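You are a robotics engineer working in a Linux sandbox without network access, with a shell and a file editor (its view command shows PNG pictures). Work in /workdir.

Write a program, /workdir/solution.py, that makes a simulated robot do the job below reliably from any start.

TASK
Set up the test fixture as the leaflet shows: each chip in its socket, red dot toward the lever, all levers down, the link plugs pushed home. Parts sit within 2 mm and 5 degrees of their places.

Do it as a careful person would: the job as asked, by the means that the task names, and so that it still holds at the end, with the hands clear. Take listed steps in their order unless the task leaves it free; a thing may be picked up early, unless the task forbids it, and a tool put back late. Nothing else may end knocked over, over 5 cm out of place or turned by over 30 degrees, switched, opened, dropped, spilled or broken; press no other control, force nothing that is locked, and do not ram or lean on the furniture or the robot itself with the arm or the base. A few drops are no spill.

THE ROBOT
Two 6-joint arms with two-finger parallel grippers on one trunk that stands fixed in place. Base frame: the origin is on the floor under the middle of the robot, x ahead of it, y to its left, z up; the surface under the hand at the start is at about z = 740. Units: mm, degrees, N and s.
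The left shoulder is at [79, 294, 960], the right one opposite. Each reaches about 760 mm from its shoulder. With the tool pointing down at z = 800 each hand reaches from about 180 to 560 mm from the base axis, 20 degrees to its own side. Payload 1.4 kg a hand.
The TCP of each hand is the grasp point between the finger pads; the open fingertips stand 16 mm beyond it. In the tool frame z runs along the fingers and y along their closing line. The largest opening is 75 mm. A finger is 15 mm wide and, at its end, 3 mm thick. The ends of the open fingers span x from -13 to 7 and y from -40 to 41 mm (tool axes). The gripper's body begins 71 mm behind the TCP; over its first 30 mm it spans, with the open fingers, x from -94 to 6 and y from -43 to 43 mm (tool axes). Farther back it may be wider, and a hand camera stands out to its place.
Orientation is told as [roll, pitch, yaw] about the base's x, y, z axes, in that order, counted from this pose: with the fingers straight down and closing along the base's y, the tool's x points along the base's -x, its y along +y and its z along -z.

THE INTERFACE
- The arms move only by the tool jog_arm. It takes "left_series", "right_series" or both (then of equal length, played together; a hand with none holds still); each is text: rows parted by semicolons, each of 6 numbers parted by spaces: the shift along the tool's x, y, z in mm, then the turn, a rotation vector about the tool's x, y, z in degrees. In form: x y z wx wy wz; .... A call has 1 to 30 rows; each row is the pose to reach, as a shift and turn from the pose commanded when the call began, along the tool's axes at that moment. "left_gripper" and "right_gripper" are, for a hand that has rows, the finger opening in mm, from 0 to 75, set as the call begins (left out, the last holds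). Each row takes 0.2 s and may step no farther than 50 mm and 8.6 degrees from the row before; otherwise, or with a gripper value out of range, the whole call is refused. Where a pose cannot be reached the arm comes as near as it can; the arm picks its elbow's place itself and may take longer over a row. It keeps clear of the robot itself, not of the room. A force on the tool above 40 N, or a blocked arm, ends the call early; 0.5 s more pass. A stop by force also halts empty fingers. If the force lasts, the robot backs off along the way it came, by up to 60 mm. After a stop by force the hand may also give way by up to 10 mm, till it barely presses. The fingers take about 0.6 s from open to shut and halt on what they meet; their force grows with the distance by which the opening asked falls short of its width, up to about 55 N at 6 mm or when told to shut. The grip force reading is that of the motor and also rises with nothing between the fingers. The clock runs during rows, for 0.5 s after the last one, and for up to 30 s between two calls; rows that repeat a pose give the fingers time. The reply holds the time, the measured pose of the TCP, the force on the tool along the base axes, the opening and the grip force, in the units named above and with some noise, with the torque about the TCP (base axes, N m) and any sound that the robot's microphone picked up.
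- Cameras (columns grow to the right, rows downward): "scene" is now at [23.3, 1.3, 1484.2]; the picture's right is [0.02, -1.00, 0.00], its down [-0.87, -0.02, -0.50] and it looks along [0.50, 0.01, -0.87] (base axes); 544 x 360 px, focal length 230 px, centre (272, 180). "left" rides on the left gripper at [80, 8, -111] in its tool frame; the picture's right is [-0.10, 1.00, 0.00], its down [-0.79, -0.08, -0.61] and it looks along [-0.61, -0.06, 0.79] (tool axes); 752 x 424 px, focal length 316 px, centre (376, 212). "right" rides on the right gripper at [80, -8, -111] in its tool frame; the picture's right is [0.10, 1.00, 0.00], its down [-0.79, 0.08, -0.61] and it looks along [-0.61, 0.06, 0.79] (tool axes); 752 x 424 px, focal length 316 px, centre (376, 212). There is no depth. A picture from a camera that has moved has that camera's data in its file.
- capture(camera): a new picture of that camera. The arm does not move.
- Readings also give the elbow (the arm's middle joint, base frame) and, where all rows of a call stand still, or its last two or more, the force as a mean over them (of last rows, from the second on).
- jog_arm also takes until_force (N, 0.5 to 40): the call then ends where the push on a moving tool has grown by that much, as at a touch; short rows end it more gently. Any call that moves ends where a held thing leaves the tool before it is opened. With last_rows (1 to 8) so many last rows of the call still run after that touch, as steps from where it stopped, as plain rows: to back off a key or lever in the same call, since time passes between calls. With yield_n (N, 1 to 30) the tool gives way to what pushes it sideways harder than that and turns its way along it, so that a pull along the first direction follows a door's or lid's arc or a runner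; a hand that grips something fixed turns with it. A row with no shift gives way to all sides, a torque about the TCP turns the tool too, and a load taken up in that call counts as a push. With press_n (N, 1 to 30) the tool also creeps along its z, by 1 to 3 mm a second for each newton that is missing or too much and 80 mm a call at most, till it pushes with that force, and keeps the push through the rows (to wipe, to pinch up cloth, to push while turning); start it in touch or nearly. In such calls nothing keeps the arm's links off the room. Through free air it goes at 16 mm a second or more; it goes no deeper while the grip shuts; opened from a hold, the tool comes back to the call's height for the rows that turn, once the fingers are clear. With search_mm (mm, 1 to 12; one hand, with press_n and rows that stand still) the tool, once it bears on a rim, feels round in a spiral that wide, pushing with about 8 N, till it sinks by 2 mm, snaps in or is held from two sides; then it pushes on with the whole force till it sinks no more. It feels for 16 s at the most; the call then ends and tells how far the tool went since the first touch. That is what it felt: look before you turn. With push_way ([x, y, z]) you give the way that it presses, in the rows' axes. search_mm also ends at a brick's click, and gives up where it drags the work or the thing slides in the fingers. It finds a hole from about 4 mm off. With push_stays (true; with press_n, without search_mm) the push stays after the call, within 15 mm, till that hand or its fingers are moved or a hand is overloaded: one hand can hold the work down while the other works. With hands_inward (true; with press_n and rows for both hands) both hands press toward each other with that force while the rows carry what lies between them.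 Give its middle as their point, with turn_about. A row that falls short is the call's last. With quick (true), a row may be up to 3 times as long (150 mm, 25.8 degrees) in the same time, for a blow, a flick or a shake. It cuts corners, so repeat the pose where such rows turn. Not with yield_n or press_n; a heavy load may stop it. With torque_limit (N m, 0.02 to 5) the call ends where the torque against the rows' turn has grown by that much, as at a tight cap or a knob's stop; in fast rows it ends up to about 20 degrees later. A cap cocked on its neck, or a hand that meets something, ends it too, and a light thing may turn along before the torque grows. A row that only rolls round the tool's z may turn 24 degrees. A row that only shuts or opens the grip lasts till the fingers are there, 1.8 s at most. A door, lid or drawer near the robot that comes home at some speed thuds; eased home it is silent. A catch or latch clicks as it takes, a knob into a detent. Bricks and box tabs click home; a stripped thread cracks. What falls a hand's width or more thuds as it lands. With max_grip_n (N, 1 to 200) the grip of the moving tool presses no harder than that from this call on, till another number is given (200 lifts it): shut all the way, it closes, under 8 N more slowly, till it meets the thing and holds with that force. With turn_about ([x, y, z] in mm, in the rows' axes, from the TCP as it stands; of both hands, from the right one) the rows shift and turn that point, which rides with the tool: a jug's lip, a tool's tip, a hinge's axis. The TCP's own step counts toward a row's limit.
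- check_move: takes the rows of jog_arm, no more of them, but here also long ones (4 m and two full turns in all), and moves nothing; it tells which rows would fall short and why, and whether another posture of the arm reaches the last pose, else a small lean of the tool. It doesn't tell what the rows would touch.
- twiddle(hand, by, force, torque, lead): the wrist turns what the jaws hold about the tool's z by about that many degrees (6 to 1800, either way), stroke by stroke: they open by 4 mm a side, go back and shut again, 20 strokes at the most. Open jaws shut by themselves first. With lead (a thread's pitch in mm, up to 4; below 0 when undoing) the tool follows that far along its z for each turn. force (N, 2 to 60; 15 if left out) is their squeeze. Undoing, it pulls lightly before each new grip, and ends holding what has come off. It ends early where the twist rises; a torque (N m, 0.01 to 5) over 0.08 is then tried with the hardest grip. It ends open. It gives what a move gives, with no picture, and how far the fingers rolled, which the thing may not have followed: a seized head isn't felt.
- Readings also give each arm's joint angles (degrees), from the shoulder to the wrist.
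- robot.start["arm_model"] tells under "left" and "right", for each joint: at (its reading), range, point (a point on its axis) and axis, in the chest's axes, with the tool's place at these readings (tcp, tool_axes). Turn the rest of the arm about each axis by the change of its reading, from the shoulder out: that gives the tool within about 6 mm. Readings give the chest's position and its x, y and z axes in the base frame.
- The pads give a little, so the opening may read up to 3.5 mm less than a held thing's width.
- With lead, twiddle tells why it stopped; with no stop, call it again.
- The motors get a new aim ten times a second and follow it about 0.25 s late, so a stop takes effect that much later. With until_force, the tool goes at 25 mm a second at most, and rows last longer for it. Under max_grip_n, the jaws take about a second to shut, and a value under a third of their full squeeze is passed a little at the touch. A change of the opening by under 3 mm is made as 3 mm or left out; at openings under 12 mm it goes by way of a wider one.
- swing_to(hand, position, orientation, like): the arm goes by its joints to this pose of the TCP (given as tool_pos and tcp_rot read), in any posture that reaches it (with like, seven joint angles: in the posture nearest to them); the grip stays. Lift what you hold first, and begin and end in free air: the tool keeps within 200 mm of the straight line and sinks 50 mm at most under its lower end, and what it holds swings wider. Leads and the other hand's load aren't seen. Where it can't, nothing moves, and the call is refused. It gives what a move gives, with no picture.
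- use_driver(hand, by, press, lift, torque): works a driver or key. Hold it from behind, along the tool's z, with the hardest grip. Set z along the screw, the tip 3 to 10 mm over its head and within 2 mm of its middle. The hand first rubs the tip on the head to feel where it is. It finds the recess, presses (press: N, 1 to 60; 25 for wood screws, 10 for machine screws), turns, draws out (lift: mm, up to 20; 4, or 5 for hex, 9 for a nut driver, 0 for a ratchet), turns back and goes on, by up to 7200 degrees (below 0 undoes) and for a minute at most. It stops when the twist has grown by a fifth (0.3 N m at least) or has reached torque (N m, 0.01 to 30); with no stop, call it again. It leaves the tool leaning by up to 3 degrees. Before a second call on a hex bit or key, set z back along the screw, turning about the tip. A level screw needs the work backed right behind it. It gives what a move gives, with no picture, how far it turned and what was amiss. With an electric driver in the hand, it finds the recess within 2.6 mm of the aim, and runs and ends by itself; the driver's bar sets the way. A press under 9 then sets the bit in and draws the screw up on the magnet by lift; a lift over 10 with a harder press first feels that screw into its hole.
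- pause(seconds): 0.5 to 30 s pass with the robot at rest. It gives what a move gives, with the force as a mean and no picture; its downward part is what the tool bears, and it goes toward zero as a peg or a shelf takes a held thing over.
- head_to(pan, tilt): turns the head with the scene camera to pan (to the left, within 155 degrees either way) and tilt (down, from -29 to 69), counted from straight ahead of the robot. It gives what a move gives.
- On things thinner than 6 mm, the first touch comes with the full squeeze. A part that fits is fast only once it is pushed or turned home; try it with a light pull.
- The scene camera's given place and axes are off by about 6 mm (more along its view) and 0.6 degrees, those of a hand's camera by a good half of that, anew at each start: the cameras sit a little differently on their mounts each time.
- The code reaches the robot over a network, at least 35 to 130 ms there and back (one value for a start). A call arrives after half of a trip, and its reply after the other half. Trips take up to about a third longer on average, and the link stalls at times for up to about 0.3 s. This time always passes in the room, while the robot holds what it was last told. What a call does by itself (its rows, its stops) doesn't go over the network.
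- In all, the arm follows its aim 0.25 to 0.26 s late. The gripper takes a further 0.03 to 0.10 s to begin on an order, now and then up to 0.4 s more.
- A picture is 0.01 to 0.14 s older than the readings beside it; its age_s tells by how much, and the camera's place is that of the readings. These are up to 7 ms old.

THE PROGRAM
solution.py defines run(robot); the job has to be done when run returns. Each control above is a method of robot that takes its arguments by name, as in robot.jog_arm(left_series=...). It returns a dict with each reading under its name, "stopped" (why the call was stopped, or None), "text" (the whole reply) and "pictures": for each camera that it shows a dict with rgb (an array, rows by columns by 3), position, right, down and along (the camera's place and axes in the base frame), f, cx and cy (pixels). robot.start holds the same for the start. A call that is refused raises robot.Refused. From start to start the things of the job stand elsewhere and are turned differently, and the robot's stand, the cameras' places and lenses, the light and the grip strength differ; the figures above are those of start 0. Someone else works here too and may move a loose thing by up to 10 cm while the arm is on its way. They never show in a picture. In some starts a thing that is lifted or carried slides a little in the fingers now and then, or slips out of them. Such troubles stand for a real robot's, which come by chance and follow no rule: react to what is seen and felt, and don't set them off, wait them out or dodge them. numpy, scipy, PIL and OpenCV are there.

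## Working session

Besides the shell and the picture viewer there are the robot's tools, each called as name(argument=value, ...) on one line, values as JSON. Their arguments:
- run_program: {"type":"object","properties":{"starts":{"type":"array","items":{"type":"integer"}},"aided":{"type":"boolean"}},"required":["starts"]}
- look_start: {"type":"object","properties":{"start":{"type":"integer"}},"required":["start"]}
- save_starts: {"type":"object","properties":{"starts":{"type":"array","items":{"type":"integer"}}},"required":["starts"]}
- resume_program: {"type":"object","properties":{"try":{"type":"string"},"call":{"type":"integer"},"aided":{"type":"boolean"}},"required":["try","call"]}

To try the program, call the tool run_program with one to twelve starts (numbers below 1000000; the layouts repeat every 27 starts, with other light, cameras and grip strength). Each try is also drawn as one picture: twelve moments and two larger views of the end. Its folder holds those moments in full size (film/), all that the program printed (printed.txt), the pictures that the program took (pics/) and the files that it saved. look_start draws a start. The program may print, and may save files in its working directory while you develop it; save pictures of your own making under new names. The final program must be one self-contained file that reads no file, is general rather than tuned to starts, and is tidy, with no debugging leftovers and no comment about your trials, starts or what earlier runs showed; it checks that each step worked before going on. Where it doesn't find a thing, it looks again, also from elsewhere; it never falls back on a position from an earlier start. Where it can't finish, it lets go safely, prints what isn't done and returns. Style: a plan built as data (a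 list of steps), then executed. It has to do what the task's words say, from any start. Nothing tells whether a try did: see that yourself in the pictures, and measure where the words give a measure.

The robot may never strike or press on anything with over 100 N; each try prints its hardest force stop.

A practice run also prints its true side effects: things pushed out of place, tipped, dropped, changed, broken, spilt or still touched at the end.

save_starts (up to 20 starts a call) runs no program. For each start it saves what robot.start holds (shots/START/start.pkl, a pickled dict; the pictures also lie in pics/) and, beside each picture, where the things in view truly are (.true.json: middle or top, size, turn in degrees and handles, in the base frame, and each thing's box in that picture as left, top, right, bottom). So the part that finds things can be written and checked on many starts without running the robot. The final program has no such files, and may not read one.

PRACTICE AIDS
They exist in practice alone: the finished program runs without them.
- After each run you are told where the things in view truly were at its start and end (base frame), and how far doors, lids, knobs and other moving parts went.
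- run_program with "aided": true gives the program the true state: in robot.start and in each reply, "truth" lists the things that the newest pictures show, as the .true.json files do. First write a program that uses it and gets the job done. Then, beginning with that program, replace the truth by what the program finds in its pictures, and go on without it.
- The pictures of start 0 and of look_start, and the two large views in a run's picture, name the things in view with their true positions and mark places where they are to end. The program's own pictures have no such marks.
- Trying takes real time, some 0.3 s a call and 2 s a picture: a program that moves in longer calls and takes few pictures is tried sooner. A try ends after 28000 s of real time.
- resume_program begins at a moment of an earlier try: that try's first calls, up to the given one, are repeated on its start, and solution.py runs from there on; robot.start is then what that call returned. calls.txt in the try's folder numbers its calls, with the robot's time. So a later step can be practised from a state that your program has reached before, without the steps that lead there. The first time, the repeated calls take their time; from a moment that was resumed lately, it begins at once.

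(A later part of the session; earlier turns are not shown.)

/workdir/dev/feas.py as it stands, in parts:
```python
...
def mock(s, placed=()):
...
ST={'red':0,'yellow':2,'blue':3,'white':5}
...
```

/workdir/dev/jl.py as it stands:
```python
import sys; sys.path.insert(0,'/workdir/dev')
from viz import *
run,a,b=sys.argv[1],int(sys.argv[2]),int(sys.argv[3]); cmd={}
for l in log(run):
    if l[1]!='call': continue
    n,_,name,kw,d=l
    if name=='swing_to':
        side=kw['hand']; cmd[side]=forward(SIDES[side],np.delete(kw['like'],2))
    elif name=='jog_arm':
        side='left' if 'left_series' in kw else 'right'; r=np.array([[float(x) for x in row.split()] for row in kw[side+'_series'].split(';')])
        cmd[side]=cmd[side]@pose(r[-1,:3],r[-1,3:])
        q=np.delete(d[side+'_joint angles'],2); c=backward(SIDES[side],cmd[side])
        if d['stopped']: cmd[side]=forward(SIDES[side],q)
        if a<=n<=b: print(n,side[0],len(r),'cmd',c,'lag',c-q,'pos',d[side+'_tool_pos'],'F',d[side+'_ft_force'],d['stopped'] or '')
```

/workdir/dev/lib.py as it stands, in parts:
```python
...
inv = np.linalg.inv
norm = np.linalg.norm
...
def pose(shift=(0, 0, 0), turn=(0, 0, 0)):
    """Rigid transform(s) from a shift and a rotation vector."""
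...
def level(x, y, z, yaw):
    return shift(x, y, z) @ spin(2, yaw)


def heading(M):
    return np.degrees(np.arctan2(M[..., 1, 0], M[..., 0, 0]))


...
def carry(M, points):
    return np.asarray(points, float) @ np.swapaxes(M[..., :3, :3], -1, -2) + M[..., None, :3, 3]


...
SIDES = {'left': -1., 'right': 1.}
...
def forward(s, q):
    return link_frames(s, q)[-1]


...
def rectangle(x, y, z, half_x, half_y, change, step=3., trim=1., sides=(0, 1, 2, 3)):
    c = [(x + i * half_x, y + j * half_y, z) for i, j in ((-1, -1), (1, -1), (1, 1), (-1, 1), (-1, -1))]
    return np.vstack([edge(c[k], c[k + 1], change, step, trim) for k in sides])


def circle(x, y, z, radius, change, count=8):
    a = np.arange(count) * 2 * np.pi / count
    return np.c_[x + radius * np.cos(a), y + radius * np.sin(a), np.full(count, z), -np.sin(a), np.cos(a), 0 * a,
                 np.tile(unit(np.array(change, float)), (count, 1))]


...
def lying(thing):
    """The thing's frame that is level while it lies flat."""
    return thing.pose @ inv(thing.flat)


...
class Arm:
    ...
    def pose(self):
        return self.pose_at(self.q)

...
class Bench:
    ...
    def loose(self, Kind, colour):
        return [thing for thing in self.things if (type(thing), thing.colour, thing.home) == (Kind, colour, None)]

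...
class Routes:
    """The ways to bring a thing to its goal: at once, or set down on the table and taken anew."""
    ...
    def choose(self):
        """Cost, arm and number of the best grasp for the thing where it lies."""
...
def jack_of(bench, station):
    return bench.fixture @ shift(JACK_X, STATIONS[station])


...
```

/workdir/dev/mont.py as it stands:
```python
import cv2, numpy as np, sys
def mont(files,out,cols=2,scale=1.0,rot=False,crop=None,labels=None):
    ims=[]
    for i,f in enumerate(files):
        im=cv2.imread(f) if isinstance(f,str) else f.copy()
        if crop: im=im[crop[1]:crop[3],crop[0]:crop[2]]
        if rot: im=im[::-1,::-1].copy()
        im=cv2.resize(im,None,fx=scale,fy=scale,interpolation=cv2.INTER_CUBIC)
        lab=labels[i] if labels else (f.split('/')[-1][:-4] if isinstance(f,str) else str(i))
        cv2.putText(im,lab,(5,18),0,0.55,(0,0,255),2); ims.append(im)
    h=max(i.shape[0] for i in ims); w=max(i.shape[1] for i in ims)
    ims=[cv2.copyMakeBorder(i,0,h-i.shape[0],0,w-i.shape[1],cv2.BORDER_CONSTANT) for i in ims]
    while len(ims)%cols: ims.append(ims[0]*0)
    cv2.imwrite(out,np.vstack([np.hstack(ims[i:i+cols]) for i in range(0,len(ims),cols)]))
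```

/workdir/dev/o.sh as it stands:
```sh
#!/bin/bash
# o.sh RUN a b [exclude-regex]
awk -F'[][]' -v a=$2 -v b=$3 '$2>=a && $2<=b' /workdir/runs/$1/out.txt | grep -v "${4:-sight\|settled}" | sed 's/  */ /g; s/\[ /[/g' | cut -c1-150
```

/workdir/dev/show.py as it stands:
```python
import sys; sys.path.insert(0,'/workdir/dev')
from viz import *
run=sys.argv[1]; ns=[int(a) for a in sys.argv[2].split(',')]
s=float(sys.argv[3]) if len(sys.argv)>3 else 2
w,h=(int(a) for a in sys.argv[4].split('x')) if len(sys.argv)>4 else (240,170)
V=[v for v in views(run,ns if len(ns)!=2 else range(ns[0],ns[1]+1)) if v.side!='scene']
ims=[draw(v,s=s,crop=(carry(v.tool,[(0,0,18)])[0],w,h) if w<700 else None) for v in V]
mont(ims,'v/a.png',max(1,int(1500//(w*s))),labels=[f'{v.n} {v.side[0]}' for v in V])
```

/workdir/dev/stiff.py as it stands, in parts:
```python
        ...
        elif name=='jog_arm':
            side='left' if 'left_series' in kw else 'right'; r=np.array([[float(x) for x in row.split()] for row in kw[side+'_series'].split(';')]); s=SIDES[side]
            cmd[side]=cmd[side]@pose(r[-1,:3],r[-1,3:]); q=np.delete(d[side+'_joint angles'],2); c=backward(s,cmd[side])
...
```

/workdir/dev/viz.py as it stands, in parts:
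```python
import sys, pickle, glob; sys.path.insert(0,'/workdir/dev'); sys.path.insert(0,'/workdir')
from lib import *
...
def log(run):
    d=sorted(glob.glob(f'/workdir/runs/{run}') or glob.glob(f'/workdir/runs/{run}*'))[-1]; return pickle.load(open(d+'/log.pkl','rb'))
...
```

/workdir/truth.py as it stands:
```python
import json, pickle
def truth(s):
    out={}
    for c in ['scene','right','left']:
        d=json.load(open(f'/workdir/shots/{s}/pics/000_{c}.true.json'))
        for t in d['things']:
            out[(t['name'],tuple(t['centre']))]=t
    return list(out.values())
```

```bash
cd /workdir && dev/o.sh 023_start76 64 135 "sight"; python3 dev/show.py 023_start76 66,68,70,72,77,79,81,83,85,87,89,91,93,95,97,99,101,103 2 180x150
```

```text
[64] chip grey 0.98 81 [440.15 211.72 757.4 ] -5.89
[64] chip white 1.0 68 [445.24 259.75 757.05] -5.98
[64] route white 110.51 left 4 [445.24 259.75 757.05] -5.98
[66] again 1.0 83 [-1.03 0.27 -0.32 0.02 -0.12 0.25] [444.24 260.13 758.68] False
[68] again 1.0 83 [0.32 0.16 -0.27 0.02 -0.11 0.09] [444.57 260.25 758.73] False
[72] settled 3 [0.5 -0.28 0.92 0.19 0.02 -0.08]
[74] gripped 15.1
[76] hold 0.95 36 [-0.38 -0.01 -0. 0.09 -0.27 0.07] 15.1 pad [-2.63 0.01 2.27] 35.67
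[78] hold 0.97 37 [-0.01 0.01 -0. 0.05 -0.08 0.06] 15.1 pad [-2.63 -0.01 2.27] 35.59
[80] hold 0.97 38 [0.01 0.03 -0. 0.04 0.01 0.06] 15.1 pad [-2.62 -0.03 2.27] 35.59
[80] over [-0.99 1.28 -2.56 0.15 0.36 0.04]
[84] settled 4 [0.48 0.57 -1.56 0.41 0.06 -0.04]
[85] hold 0.97 38 [0.01 0.03 -0. 0.05 0.04 0.06] 15.1 pad [-2.62 -0.03 2.28] 35.63
[85] over [-0.9 -1.02 1.22 -0.38 -0.01 -0.02]
[88] settled 3 [0.43 0. -1.12 0.55 -0.16 0.01]
[89] hold 0.97 38 [-0.01 0.02 -0. 0.05 -0. 0.06] 15.1 pad [-2.62 -0.02 2.27] 35.63
[89] over [-1.18 -1.46 1.26 -0.51 0.12 -0.24]
[93] settled 4 [0.3 0.18 -1.11 0.62 -0.1 -0.33]
[94] hold 0.97 38 [0.01 0.03 -0. 0.06 -0.01 0.06] 15.1 pad [-2.61 -0.03 2.27] 35.62
[94] over [-0.29 -0.47 1.1 -0.66 0.06 0.23]
[96] hold 0.97 36 [-0.01 0.02 -0. 0.06 -0.02 0.06] 15.1 pad [-2.62 -0.02 2.26] 35.6
[96] down [-1.29 -0.41 3. -0.61 2.54 0.24] [-1.6 0.7 3.8]
[98] hold 0.97 38 [-0.02 0.03 -0. 0.04 -0.07 0.05] 15.1 pad [-2.62 -0.03 2.24] 35.53
[98] ahead [-1.05 -0.37 2.93 -0.28 2.77 -0.07] [-2.4 -0.5 2. ]
[103] seated 0.96 159 [-1.63 -0.13 1.47 0.57 3.77 -0.18] [True, True]
[103] route white 1.64 left 2 [478.54 59.05 790.57] -0.52
[105] again 1.0 83 [0.01 -0.01 -0.12 0.02 -0.06 -0.12] [478.55 59.04 790.45] True
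[107] again 1.0 83 [0.18 0.01 -0.14 0. -0.03 0.02] [478.72 59.04 790.3 ] True
[111] settled 3 [-0.41 -0.2 0.33 0.21 0.01 -0.15]
[113] gripped 23.0
[115] hold 1.0 83 [-1.12 1.37 1.16 0.16 -0.09 -0.1 ] 23.0 pad [-1.54 0.06 2.04] 23.53
[116] TROUBLE the left arm was stopped: stopped in row 5 (left hand): the held thing left the tool; the commanded pose is now the measured one
[122] chip white 0.98 81 [480.55 57.52 786.27] 0.78
[122] route white 11.45 left 2 [480.55 57.52 786.27] 0.78
[124] again 0.99 82 [2.18 1.36 0.14 0. 0.09 -1.27] [482.71 58.91 786.4 ] True
[126] again 0.87 72 [0.71 -0.15 0.16 -0.01 0.11 0.01] [483.42 58.75 786.55] True
[128] again 0.87 72 [-0.23 0.02 0.14 -0. 0.11 -0.05] [483.19 58.78 786.7 ] True
[130] settled 1 [0.38 0.21 0.52 0.12 0.05 -0.11]
[132] gripped 23.0
[134] hold 0.99 82 [0.46 -0.09 -2.33 0.58 1.83 -0.15] 23.0 pad [1.58 0.2 1.6 ] 22.61
[134] stage 7.22 [340. 0. 748.] -45.0
[135] TROUBLE the left arm was stopped: stopped in row 6 (left hand): the held thing left the tool; the commanded pose is now the measured one
```

View /workdir/v/a.png

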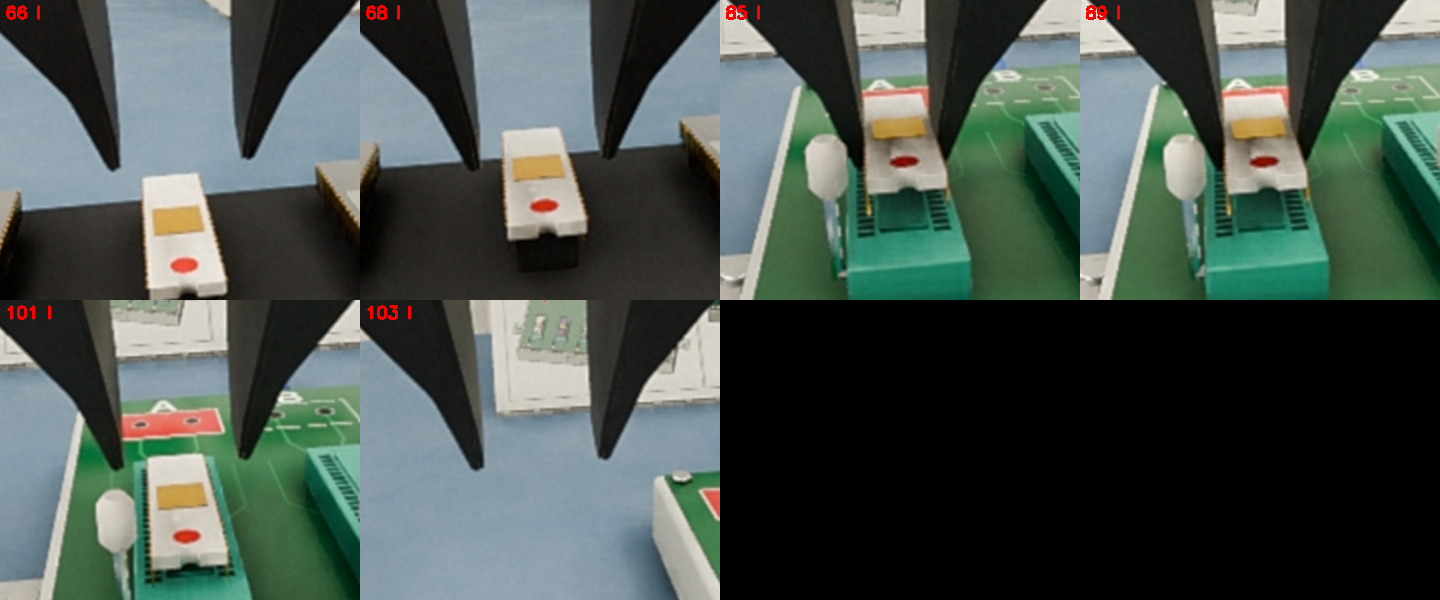

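```bash
cd /workdir && python3 dev/jl.py 023_start79 127 156 | sed 's/  */ /g; s/\[ /[/g' | cut -c1-200; grep TROUBLE runs/023_start79/out.txt | uniq -c | head -5;  python3 - <<'E'
import sys; sys.path.insert(0,'/workdir/dev')
from viz import *
for l in log('023_start79'):
    if l[1]=='call' and l[0] in (133,137,138): print(l[4]['text'][:330].replace('\n',' | ')); print()
E
```

```text
127 l 9 cmd [-34.49 17.82 111.53 49.5 92.09 9.58] lag [-0.29 0.52 -0.57 0.4 -0.51 -0.52] pos [299.1, 462.3, 861.4] F [-1.3, -2.2, 0.1] 
129 l 15 cmd [-35.73 -1.83 157.51 6.39 107.48 33.82] lag [-0.33 2.67 1.41 -3.21 0.28 -0.78] pos [218.0, 443.4, 797.2] F [0.3, 0.5, 2.5] 
131 l 5 cmd [-35.92 2.15 159.23 0.46 107.41 33.66] lag [-0.22 6.15 2.33 -7.24 0.21 -1.64] pos [218.4, 444.4, 794.2] F [1.0, 0.4, 2.0] 
133 l 5 cmd [-36. 2.08 159.27 0.51 107.37 33.62] lag [-0.4 5.88 2.57 -7.49 0.07 -2.68] pos [218.9, 444.0, 794.1] F [-0.8, -0.7, 0.9] 
135 l 5 cmd [-35.98 2.16 159.24 0.46 106.96 33.57] lag [-0.38 5.66 2.54 -7.54 -0.14 -2.53] pos [218.3, 442.9, 792.9] F [0.0, 0.2, 0.4] 
137 l 5 cmd [-35.87 2.12 159.26 0.49 106.92 33.47] lag [-0.27 6.12 2.26 -7.41 -0.08 -2.53] pos [218.1, 442.5, 793.3] F [1.1, 0.5, 0.4] 
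138 l 10 cmd [-35.88 5.06 159.94 -3.14 106.92 33.45] lag [-0.28 7.46 2.64 -9.14 0.02 -3.55] pos [219.4, 442.4, 787.8] F [-0.8, 0.1, 1.3] 
139 l 4 cmd [-35.88 12.84 159.94 -7.91 107.44 31.42] lag [-0.28 14.94 2.54 -13.61 0.64 -5.58] pos [219.3, 442.2, 787.1] F [0.6, 0.3, 1.4] 
140 l 4 cmd [-35.88 20.4 159.94 -12.57 107.87 29.39] lag [-0.28 22.5 2.54 -18.27 1.07 -7.61] pos [219.3, 442.1, 787.0] F [0.5, 0.4, 2.3] 
141 l 4 cmd [-35.88 27.93 159.94 -17.24 108.33 27.35] lag [-0.28 30.03 2.54 -22.94 1.53 -9.65] pos [219.3, 442.1, 787.0] F [0.5, 0.1, 1.6] 
143 l 6 cmd [-35.88 27.93 159.94 -17.24 108.33 27.35] lag [-0.18 29.53 2.44 -22.54 1.53 -9.65] pos [218.9, 442.0, 785.3] F [1.5, 0.2, 0.9] 
144 l 9 cmd [-35.86 -8.01 154.9 13.67 106.99 36.69] lag [2.04 19.99 7.4 -17.53 0.79 -7.71] pos [231.0, 454.1, 897.7] F [-0.1, -0.9, -1.5] 
145 l 8 cmd [-38.03 -29.94 143.3 36.78 106.39 44.08] lag [4.07 12.06 10.5 -12.52 1.29 -6.82] pos [219.2, 457.9, 1007.7] F [0.1, 0.4, -1.1] 
146 l 5 cmd [-42.31 -42.59 132.65 49.48 105.31 50.55] lag [8.19 7.61 12.35 -9.92 3.81 -4.55] pos [188.7, 452.3, 1093.8] F [2.4, -1.1, -1.2] 
147 l 8 cmd [-50.59 -46.95 114.49 62.68 101.73 54.79] lag [49.21 2.85 15.09 -12.22 38.73 15.69] pos [138.4, 434.8, 1187.9] F [1.6, -0.2, -3.1] 
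148 l 5 cmd [-100. -49.13 99.22 75.1 63.2 38.75] lag [23.8 -3.83 4.52 -11. 18.7 16.25] pos [126.7, 435.2, 1195.0] F [1.7, 1.2, -3.6] 
149 l 4 cmd [-100. -49.13 99.22 75.1 63.2 38.75] lag [25.6 -4.13 4.92 -13. 20.2 18.85] pos [127.0, 432.7, 1194.1] F [2.0, 0.5, -1.4] 
150 l 4 cmd [-100. -49.13 99.22 75.1 63.2 38.75] lag [25.6 -4.13 4.92 -13. 20.2 18.85] pos [127.0, 432.7, 1194.2] F [0.8, 0.6, -1.7] 
151 l 4 cmd [-100. -49.13 99.22 75.1 63.2 38.75] lag [25.6 -4.13 4.92 -13. 20.2 18.85] pos [127.0, 432.7, 1194.2] F [1.1, 1.2, -1.6] 
152 l 4 cmd [-100. -49.13 99.22 75.1 63.2 38.75] lag [25.6 -4.13 4.92 -13. 20.2 18.85] pos [127.0, 432.7, 1194.3] F [1.6, 1.1, -2.4] 
153 l 4 cmd [-100. -49.13 99.22 75.1 63.2 38.75] lag [25.6 -4.13 4.92 -13. 20.2 18.85] pos [126.9, 432.7, 1194.3] F [1.0, 0.1, -1.6] 
154 r 6 cmd [-25.2 -4.35 100.2 70.2 89.8 -0.35] lag [-0.2 0.25 0.3 -0.2 -0.2 -0.35] pos [300.4, -412.2, 1016.9] F [0.3, 0.6, -0.5] 
      1 [85] TROUBLE the left arm has not followed
      1 [98] TROUBLE the left arm has not followed
      1 [144] TROUBLE the left arm has not followed
      1 [146] TROUBLE the left arm has not followed
      1 [148] TROUBLE the left arm has not followed
time: 270.5 | left_tool_pos: [218.9, 444.0, 794.1] | left_tcp_rot: [2.0, -25.5, 74.3] | left_ft_force: [-0.8, -0.7, 0.9] | left_ft_torque: [-0.01, -0.02, 0.02] | left_grip_width: 25.1 | left_gripper_force: 0.0 | left_joint angles: [-35.6, -3.8, 0.0, 156.7, 8.0, 107.3, 36.3] | left_elbow: [61.9, 301.1, 1222.9] | right_tool_pos: [301.8, -411.9, 101

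time: 274.3 | left_tool_pos: [218.1, 442.5, 793.3] | left_tcp_rot: [2.0, -25.3, 74.1] | left_ft_force: [1.1, 0.5, 0.4] | left_ft_torque: [-0.02, 0.03, 0.03] | left_grip_width: 25.1 | left_gripper_force: 0.2 | left_joint angles: [-35.6, -4.0, 0.0, 157.0, 7.9, 107.0, 36.0] | left_elbow: [61.0, 301.1, 1222.9] | right_tool_pos: [301.8, -411.9, 1019.0

time: 276.5 | left_tool_pos: [219.4, 442.4, 787.8] | left_tcp_rot: [1.4, -25.2, 75.2] | left_ft_force: [-0.8, 0.1, 1.3] | left_ft_torque: [-0.05, 0.04, 0.0] | left_grip_width: 25.1 | left_gripper_force: 0.1 | left_joint angles: [-35.6, -2.4, 0.0, 157.3, 6.0, 106.9, 37.0] | left_elbow: [67.0, 305.0, 1223.9] | left hand out of reach, approached as 
```

```bash
cd /workdir && dev/o.sh 023_start76 801 868 "settled" | cut -c1-120 | head -70
```

```text
[801] sight right 0.99 263 [0.35 -0.14 1.09 0.03 -0.05 0. ] 0.73
[801] gap 1.0 52 [0.04 -0.17 -0.11 0.14 0.01 -0.01] True
[801] STEP blue plug home in jack D
[803] sight right 0.92 48 [0.7 -1.38 -1.48 0.02 -0.27 0.14] 0.66
[805] sight right 0.16 18 [-0.27 1.09 1.52 0.03 0.28 -0.48] 0.66
[805] TROUBLE the blue plug is not where it was
[808] sight right 0.15 10 [0.53 -1.29 2.63 0.16 0.02 -0.26] 0.66
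[808] plug blue 0.95 62 [668.37 6.1 746.88] 172.38
[810] sight right 0.14 3 [-2.21 3.89 -3.99 -0.11 0.12 0.12] 0.66
[812] sight right 0.14 12 [-0.58 0.62 -2.03 -0.14 0.01 -0.07] 0.66
[812] plug blue 0.4 25 [680.15 3.19 746.73] 174.45
[812] TROUBLE the blue plug is not where it was
[815] sight right 0.72 52 [0.19 -1.95 0.44 0.23 -0.12 0.03] 0.66
[817] sight right 0.85 69 [0.5 -1.94 -0.83 0.26 -0.11 0.11] 0.66
[817] plug blue 1.0 63 [658.61 6.54 745.05] 172.75
[819] sight right 0.9 46 [1.8 -1.13 -1.68 -0.01 -0.24 0.12] 0.66
[821] sight right 0.16 17 [0.61 -5.35 -4.85 -0.35 -0.13 0.12] 0.66
[821] TROUBLE the blue plug is not where it was
[824] sight right 0.15 8 [-1.02 -3.71 2.44 0.17 -0.09 0.01] 0.66
[824] plug blue 0.94 61 [670.31 5.46 746.94] 172.18
[826] sight right 0.14 7 [-1.16 -0.32 -3.43 -0.1 0.05 -0.17] 0.66
[828] sight right 0.2 15 [-0.04 -4.08 -3.25 -0.47 -0.26 0.02] 0.66
[828] plug blue 0.9 57 [672.07 2.99 747.28] 172.48
[828] route blue 76.63 right 365 [672.07 2.99 747.28] 172.48
[830] sight right 0.05 2 [0.05 -0.64 0.2 -0.01 -0.01 -0.02] 0.66
[830] again 0.94 51 [2.27 -2.39 0.38 0.01 0.01 -0.5 ] [683.01 3.85 746.88] False
[832] sight right 0.09 7 [0.54 -3.02 -0.64 -0.03 -0.12 0.14] 0.66
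[832] again 0.49 26 [1.4 -0.26 -0.05 -0.02 -0.01 -0.34] [681.65 4.23 746.45] False
[832] again 0.49 26 [0.75 -0.48 -0.2 -0.37 -0.49 0.05] [682.33 4.44 746.18] False
[832] TROUBLE the blue plug is not where it was
[835] sight right 0.73 51 [0.05 1.21 -0.1 0.15 -0.02 -0.15] 0.66
[837] sight right 0.85 63 [0.58 -1.77 -0.93 0.2 -0.11 0.1 ] 0.66
[837] plug blue 0.92 60 [659.26 6.62 744.64] 171.57
[839] sight right 0.93 52 [2.09 -0.89 -1.87 0.03 -0.26 0.12] 0.66
[841] sight right 0.15 18 [-0.87 -0.38 1.46 -0.09 0.06 -0.16] 0.66
[841] plug blue 0.37 26 [675.3 2.11 747.85] 40.95
[841] TROUBLE the blue plug is not where it was
[844] sight right 0.15 8 [-0.71 -3.44 2.52 0.2 -0.07 0.01] 0.66
[844] plug blue 0.94 61 [670.5 5.59 747.35] 171.88
[846] sight right 0.24 8 [0.27 -1.44 1.67 0.02 0.01 -0.21] 0.66
[848] sight right 0.28 19 [-1.42 2.45 4.98 -0.13 -0.04 -0.07] 0.66
[848] plug blue 0.42 26 [676.62 6.42 746.07] -97.61
[848] TROUBLE the blue plug is not where it was
[851] sight right 0.81 56 [0.33 -2.14 0.1 0.21 -0.1 0.07] 0.66
[853] sight right 0.85 63 [0.29 -2.34 -1.06 0.18 -0.13 0.18] 0.66
[853] plug blue 0.95 61 [658.48 6.77 744.69] 172.32
[855] sight right 0.95 52 [1.89 -1.44 -1.68 0.06 -0.3 0.07] 0.66
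[857] sight right 0.18 21 [1.58 -3.52 -5.29 -0.45 -0.22 0.2 ] 0.66
[857] TROUBLE the blue plug is not where it was
[860] sight right 0.1 4 [0.08 -2.14 1.45 0.1 -0.03 -0.06] 0.66
[860] plug blue 0.95 63 [669.88 5.2 746.67] 171.88
[862] sight right 0.23 8 [-0.27 -1.64 1.94 0.02 0.04 -0.34] 0.66
[864] sight right 0.12 9 [-0.01 -4.26 -2.57 -0.38 -0.25 0.06] 0.66
[864] plug blue 0.95 60 [672.24 4.3 747.31] 172.52
[864] route blue 77.05 right 365 [672.24 4.3 747.31] 172.52
[866] sight right 0.45 29 [-1.72 0.83 -0. 0.04 -0.15 0.14] 0.66
[866] again 0.48 26 [-0.03 -3.36 0.96 -0.06 -0. -0.77] [685.57 5.76 747.46] False
[866] again 0.56 30 [3.05 -1.48 1.94 -0.82 0.5 -0.42] [682.28 4.37 748.55] False
[866] TROUBLE the blue plug is not where it was
```

```bash
cd /workdir && python3 dev/show.py 023_start76 803,805,808,812,817,830,832,866 .65 752x424; grep -c "" /dev/null; python3 - <<'E'
import sys; sys.path.insert(0,'/workdir/dev')
from viz import *
for r in ('023_start54','023_start55','023_start76','023_start79'):
    for l in log(r):
        if l[1]=='call' and 'out of reach' in l[4]['text'] and l[0]<1200:
            t=l[4]['text']; side='left' if 'left_series' in l[3] else 'right'; q=np.delete(l[4][side+'_joint angles'],2); s=SIDES[side]
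            G=forward(s,q); c=carry(G,[(80,0,-111),(-44,0,-166),(0,0,0)])-[60,-300*s,960]
            i=t.index('out of reach'); print(r[9:],l[0],q,'cam',np.hypot(*c[0,:2]).round(),c[0,2].round(),'wrist',np.hypot(*c[1,:2]).round(),c[1,2].round(),t[i:i+150].split('\n')[0][13:])
E
```

```text
0
79 76 [-56.6   4.  146.8   5.9  98.4  14.9] cam 155.0 -91.0 wrist 240.0 11.0  approached as far as the arm can: row 13 (row 13: the arm would meet the robot's body; short by 17.0 mm and 2.0 degrees)
79 78 [-56.6   3.3 146.8   6.   98.4  15.8] cam 156.0 -89.0 wrist 239.0 13.0  approached as far as the arm can: row 3 (row 3: the arm would meet the robot's body; short by 8.0 mm and 1.0 degrees)
79 85 [-56.    3.2 146.9   5.4  98.7  17.2] cam 159.0 -90.0 wrist 240.0 14.0  approached as far as the arm can: row 9 (row 9: the arm would meet the robot's body; short by 5.0 mm and 1.0 degrees)
79 89 [-56.1   3.7 146.7   6.7  98.6  15.7] cam 154.0 -90.0 wrist 239.0 12.0  approached as far as the arm can: row 7 (row 7: the arm would meet the robot's body; short by 12.0 mm and 1.0 degrees)
79 91 [-56.1   4.1 146.7   6.6  98.5  16.1] cam 154.0 -91.0 wrist 239.0 10.0  approached as far as the arm can: row 3 (row 3: the arm would meet the robot's body; short by 8.0 mm and 1.0 degrees)
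79 98 [-56.5   4.3 146.6   6.4  98.4  20. ] cam 160.0 -91.0 wrist 240.0 10.0  approached as far as the arm can: row 8 (row 8: the arm would meet the robot's body; short by 4.0 mm and 1.0 degrees)
79 129 [-35.4  -4.5 156.1   9.6 107.2  34.6] cam 130.0 -96.0 wrist 193.0 6.0  approached as far as the arm can: row 13 (row 13: the arm would meet the robot's body; short by 10.0 mm and 1.0 degrees)
79 131 [-35.7  -4.  156.9   7.7 107.2  35.3] cam 131.0 -101.0 wrist 191.0 3.0  approached as far as the arm can: row 3 (row 3: the arm would meet the robot's body; short by 12.0 mm and 1.0 degrees)
79 138 [-35.6  -2.4 157.3   6.  106.9  37. ] cam 134.0 -105.0 wrist 192.0 -3.0  approached as far as the arm can: row 8 (row 8: the arm would meet the robot's body; short by 3.0 mm and 1.0 degrees)
79 139 [-35.6  -2.1 157.4   5.7 106.8  37. ] cam 134.0 -106.0 wrist 191.0 -4.0  approached as far as the arm can: row 1 (row 1: the arm would meet the robot's body; short by 21.0 mm and 3.0 degrees)
79 140 [-35.6  -2.1 157.4   5.7 106.8  37. ] cam 134.0 -106.0 wrist 191.0 -4.0  approached as far as the arm can: row 1 (row 1: the arm would meet the robot's body; short by 23.0 mm and 3.0 degrees)
79 141 [-35.6  -2.1 157.4   5.7 106.8  37. ] cam 134.0 -106.0 wrist 191.0 -4.0  approached as far as the arm can: row 1 (row 1: the arm would meet the robot's body; short by 24.0 mm and 3.0 degrees)
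79 148 [-123.8  -45.3   94.7   86.1   44.5   22.5] cam 87.0 254.0 wrist 31.0 338.0  approached as far as the arm can: row 1 (row 1: joint 4 at its end (1 is at the shoulder); short by 19.0 mm and 3.0 degrees)
```

View /workdir/v/a.png

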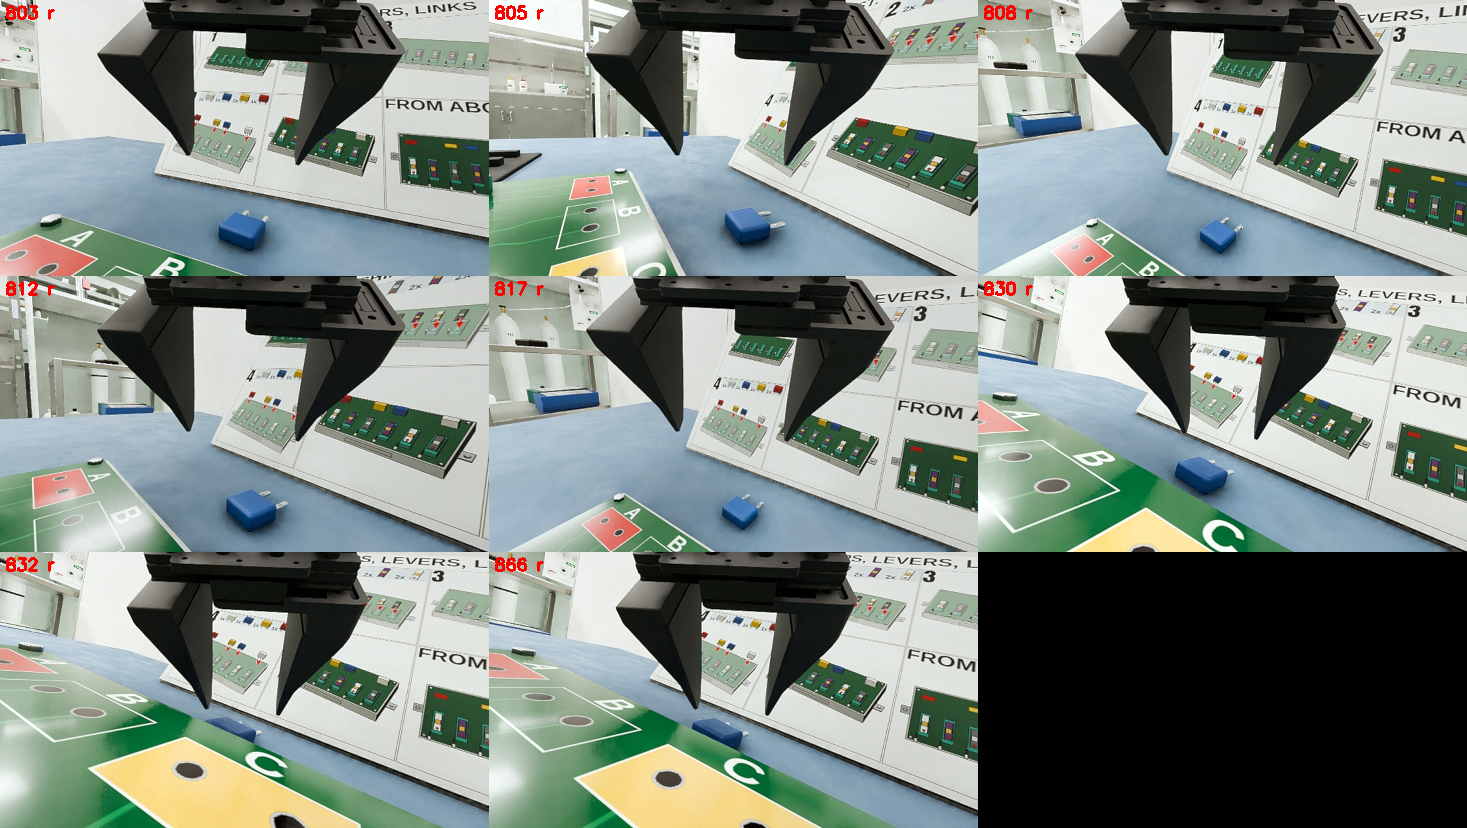

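```bash
cd /workdir; cat > /tmp/lay.py <<'E'
import sys; sys.path.insert(0,'/workdir/dev')
from feas import *
from mont import mont
ims=[]; k=.62
for s in range(27):
    b=mock(s); F=b.fixture; T=truth(s)
    im=np.full((300,500,3),255,np.uint8); c0=F[:3,3]+[10,-110,0]
    px=lambda P:np.c_[250-(P[:,1]-c0[1])*k,150-(P[:,0]-c0[0])*k].astype(np.int32)
    def bx(M,a,bb,col,fill=False,off=0):
        P=px(carry(M,[(-a,-bb+off,0),(a,-bb+off,0),(a,bb+off,0),(-a,bb+off,0)])); cv2.fillPoly(im,[P],col) if fill else cv2.polylines(im,[P],True,col,1)
    for y in (300,-300):
        for r in (560,640): cv2.circle(im,tuple(px(np.array([[60,y]]))[0].tolist()),int(r*k),(215,215,215),1)
    bx(F,85,160,(0,140,0))
    h=[t for t in T if 'holder' in t['name']]
    H=level(*h[0]['centre'],h[0]['yaw']) if h else F@level(-20,-283,0,-90)
    bx(H,30,85,(150,100,150))
    hard=False
    for t in T:
        if 'link' in t['name']:
            M=level(*t['centre'],t['yaw']); c=t['name'].split()[0]
            col={'red':(0,0,255),'yellow':(0,200,230),'blue':(255,0,0),'white':(120,120,120)}[c]
            bx(M,15,13,col,True,-8); bx(M,9.5,8,col,False,13)
            p=b.loose(Plug,c)[0]; cost,arm,g=Routes(b,p,jack_of(b,ST[c])).choose()
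            G=p.pose@p.grasps[g]; pit=np.degrees(np.arccos(-G[2,2]))
            if cost>14 or pit>33:
                hard=True; u=px(M[None,:3,3])[0]; cv2.putText(im,f'{cost:.0f} {arm.side[0]}{pit:.0f}',(int(u[0])+14,int(u[1])),0,.5,(0,0,0),1)
                print(s,c,'cost %.0f'%cost,arm.side,'pitch %.0f'%pit,'fix',(inv(F)@lying(p))[:2,3].round(),'head %.0f'%heading(inv(F)@lying(p)),'dist',[int(norm(M[:2,3]-[60,y])) for y in (300,-300)])
    cv2.putText(im,str(s),(5,20),0,.7,(0,0,255),2); cv2.rectangle(im,(0,0),(499,299),(0,0,0),1)
    if hard: ims.append(im)
mont(ims,'v/a.png',3)
E
python3 /tmp/lay.py; python3 -c "
import sys; sys.path.insert(0,'/workdir')
from truth import truth
for s in (22,0,25,5):
  print([t for t in truth(s) if 'holder' in t['name'] or 'leaf' in t['name']])"
```

```text
1 red cost 17 left pitch 38 fix [114.  11.] head -130 dist [622, 666]
3 white cost 10 right pitch 41 fix [ 170. -282.] head 166 dist [905, 630]
5 yellow cost 10 right pitch 36 fix [ 136. -111.] head -126 dist [757, 604]
6 blue cost 14 right pitch 42 fix [ 182. -161.] head 84 dist [768, 651]
7 yellow cost 9 right pitch 36 fix [  70. -388.] head 124 dist [885, 536]
7 blue cost 11 right pitch 46 fix [ 213. -219.] head -19 dist [846, 658]
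7 white cost 10 right pitch 36 fix [ 140. -250.] head 57 dist [821, 586]
9 red cost 22 right pitch 22 fix [  96. -203.] head -152 dist [793, 553]
10 blue cost 12 right pitch 42 fix [ 186. -200.] head 76 dist [824, 638]
12 red cost 25 right pitch 38 fix [ 154. -314.] head 79 dist [879, 603]
12 white cost 10 right pitch 36 fix [ 144. -160.] head -158 dist [767, 613]
14 red cost 10 right pitch 41 fix [ 152. -213.] head -138 dist [804, 612]
15 yellow cost 9 right pitch 36 fix [ 161. -210.] head 157 dist [884, 618]
15 blue cost 18 right pitch 47 fix [ 223. -312.] head -100 dist [989, 685]
17 red cost 16 right pitch 41 fix [ 148. -134.] head -105 dist [811, 602]
17 white cost 10 right pitch 36 fix [128. -18.] head -128 dist [725, 607]
18 yellow cost 26 right pitch 38 fix [116. -44.] head -126 dist [648, 641]
20 red cost 10 right pitch 41 fix [ 168. -201.] head -162 dist [879, 626]
20 blue cost 22 right pitch 42 fix [165. -89.] head -91 dist [793, 622]
21 red cost 12 right pitch 36 fix [ 166. -239.] head -84 dist [825, 616]
22 blue cost 40 right pitch 47 fix [153.  71.] head 172 dist [680, 680]
22 white cost 13 right pitch 42 fix [ 188. -345.] head 102 dist [964, 651]
23 red cost 11 right pitch 36 fix [ 147. -149.] head 158 dist [736, 629]
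23 yellow cost 10 right pitch 46 fix [ 171. -298.] head 43 dist [840, 615]
24 blue cost 9 right pitch 36 fix [ 105. -230.] head 161 dist [691, 596]
24 white cost 14 left pitch 38 fix [136. -84.] head -104 dist [637, 686]
25 yellow cost 56 left pitch 32 fix [  68. -282.] head 86 dist [620, 754]
26 yellow cost 14 right pitch 38 fix [143. -16.] head -128 dist [682, 656]
[{'name': 'plug holder', 'centre': [490.0, -350.0, 751.0], 'size': [60.0, 170.0, 23.0], 'yaw': -90.0, 'tilt': 0, 'foot_top_z': [740.0, 763.0], 'box': [0, 171, 76, 250]}]
[]
[{'name': 'leaflet', 'centre': [689.0, 461.0, 873.0], 'size': [420.0, 193.0, 265.0], 'yaw': -57.0, 'tilt': 0, 'foot_top_z': [740.0, 1005.0], 'box': [295, 213, 617, 424]}]
[]
```

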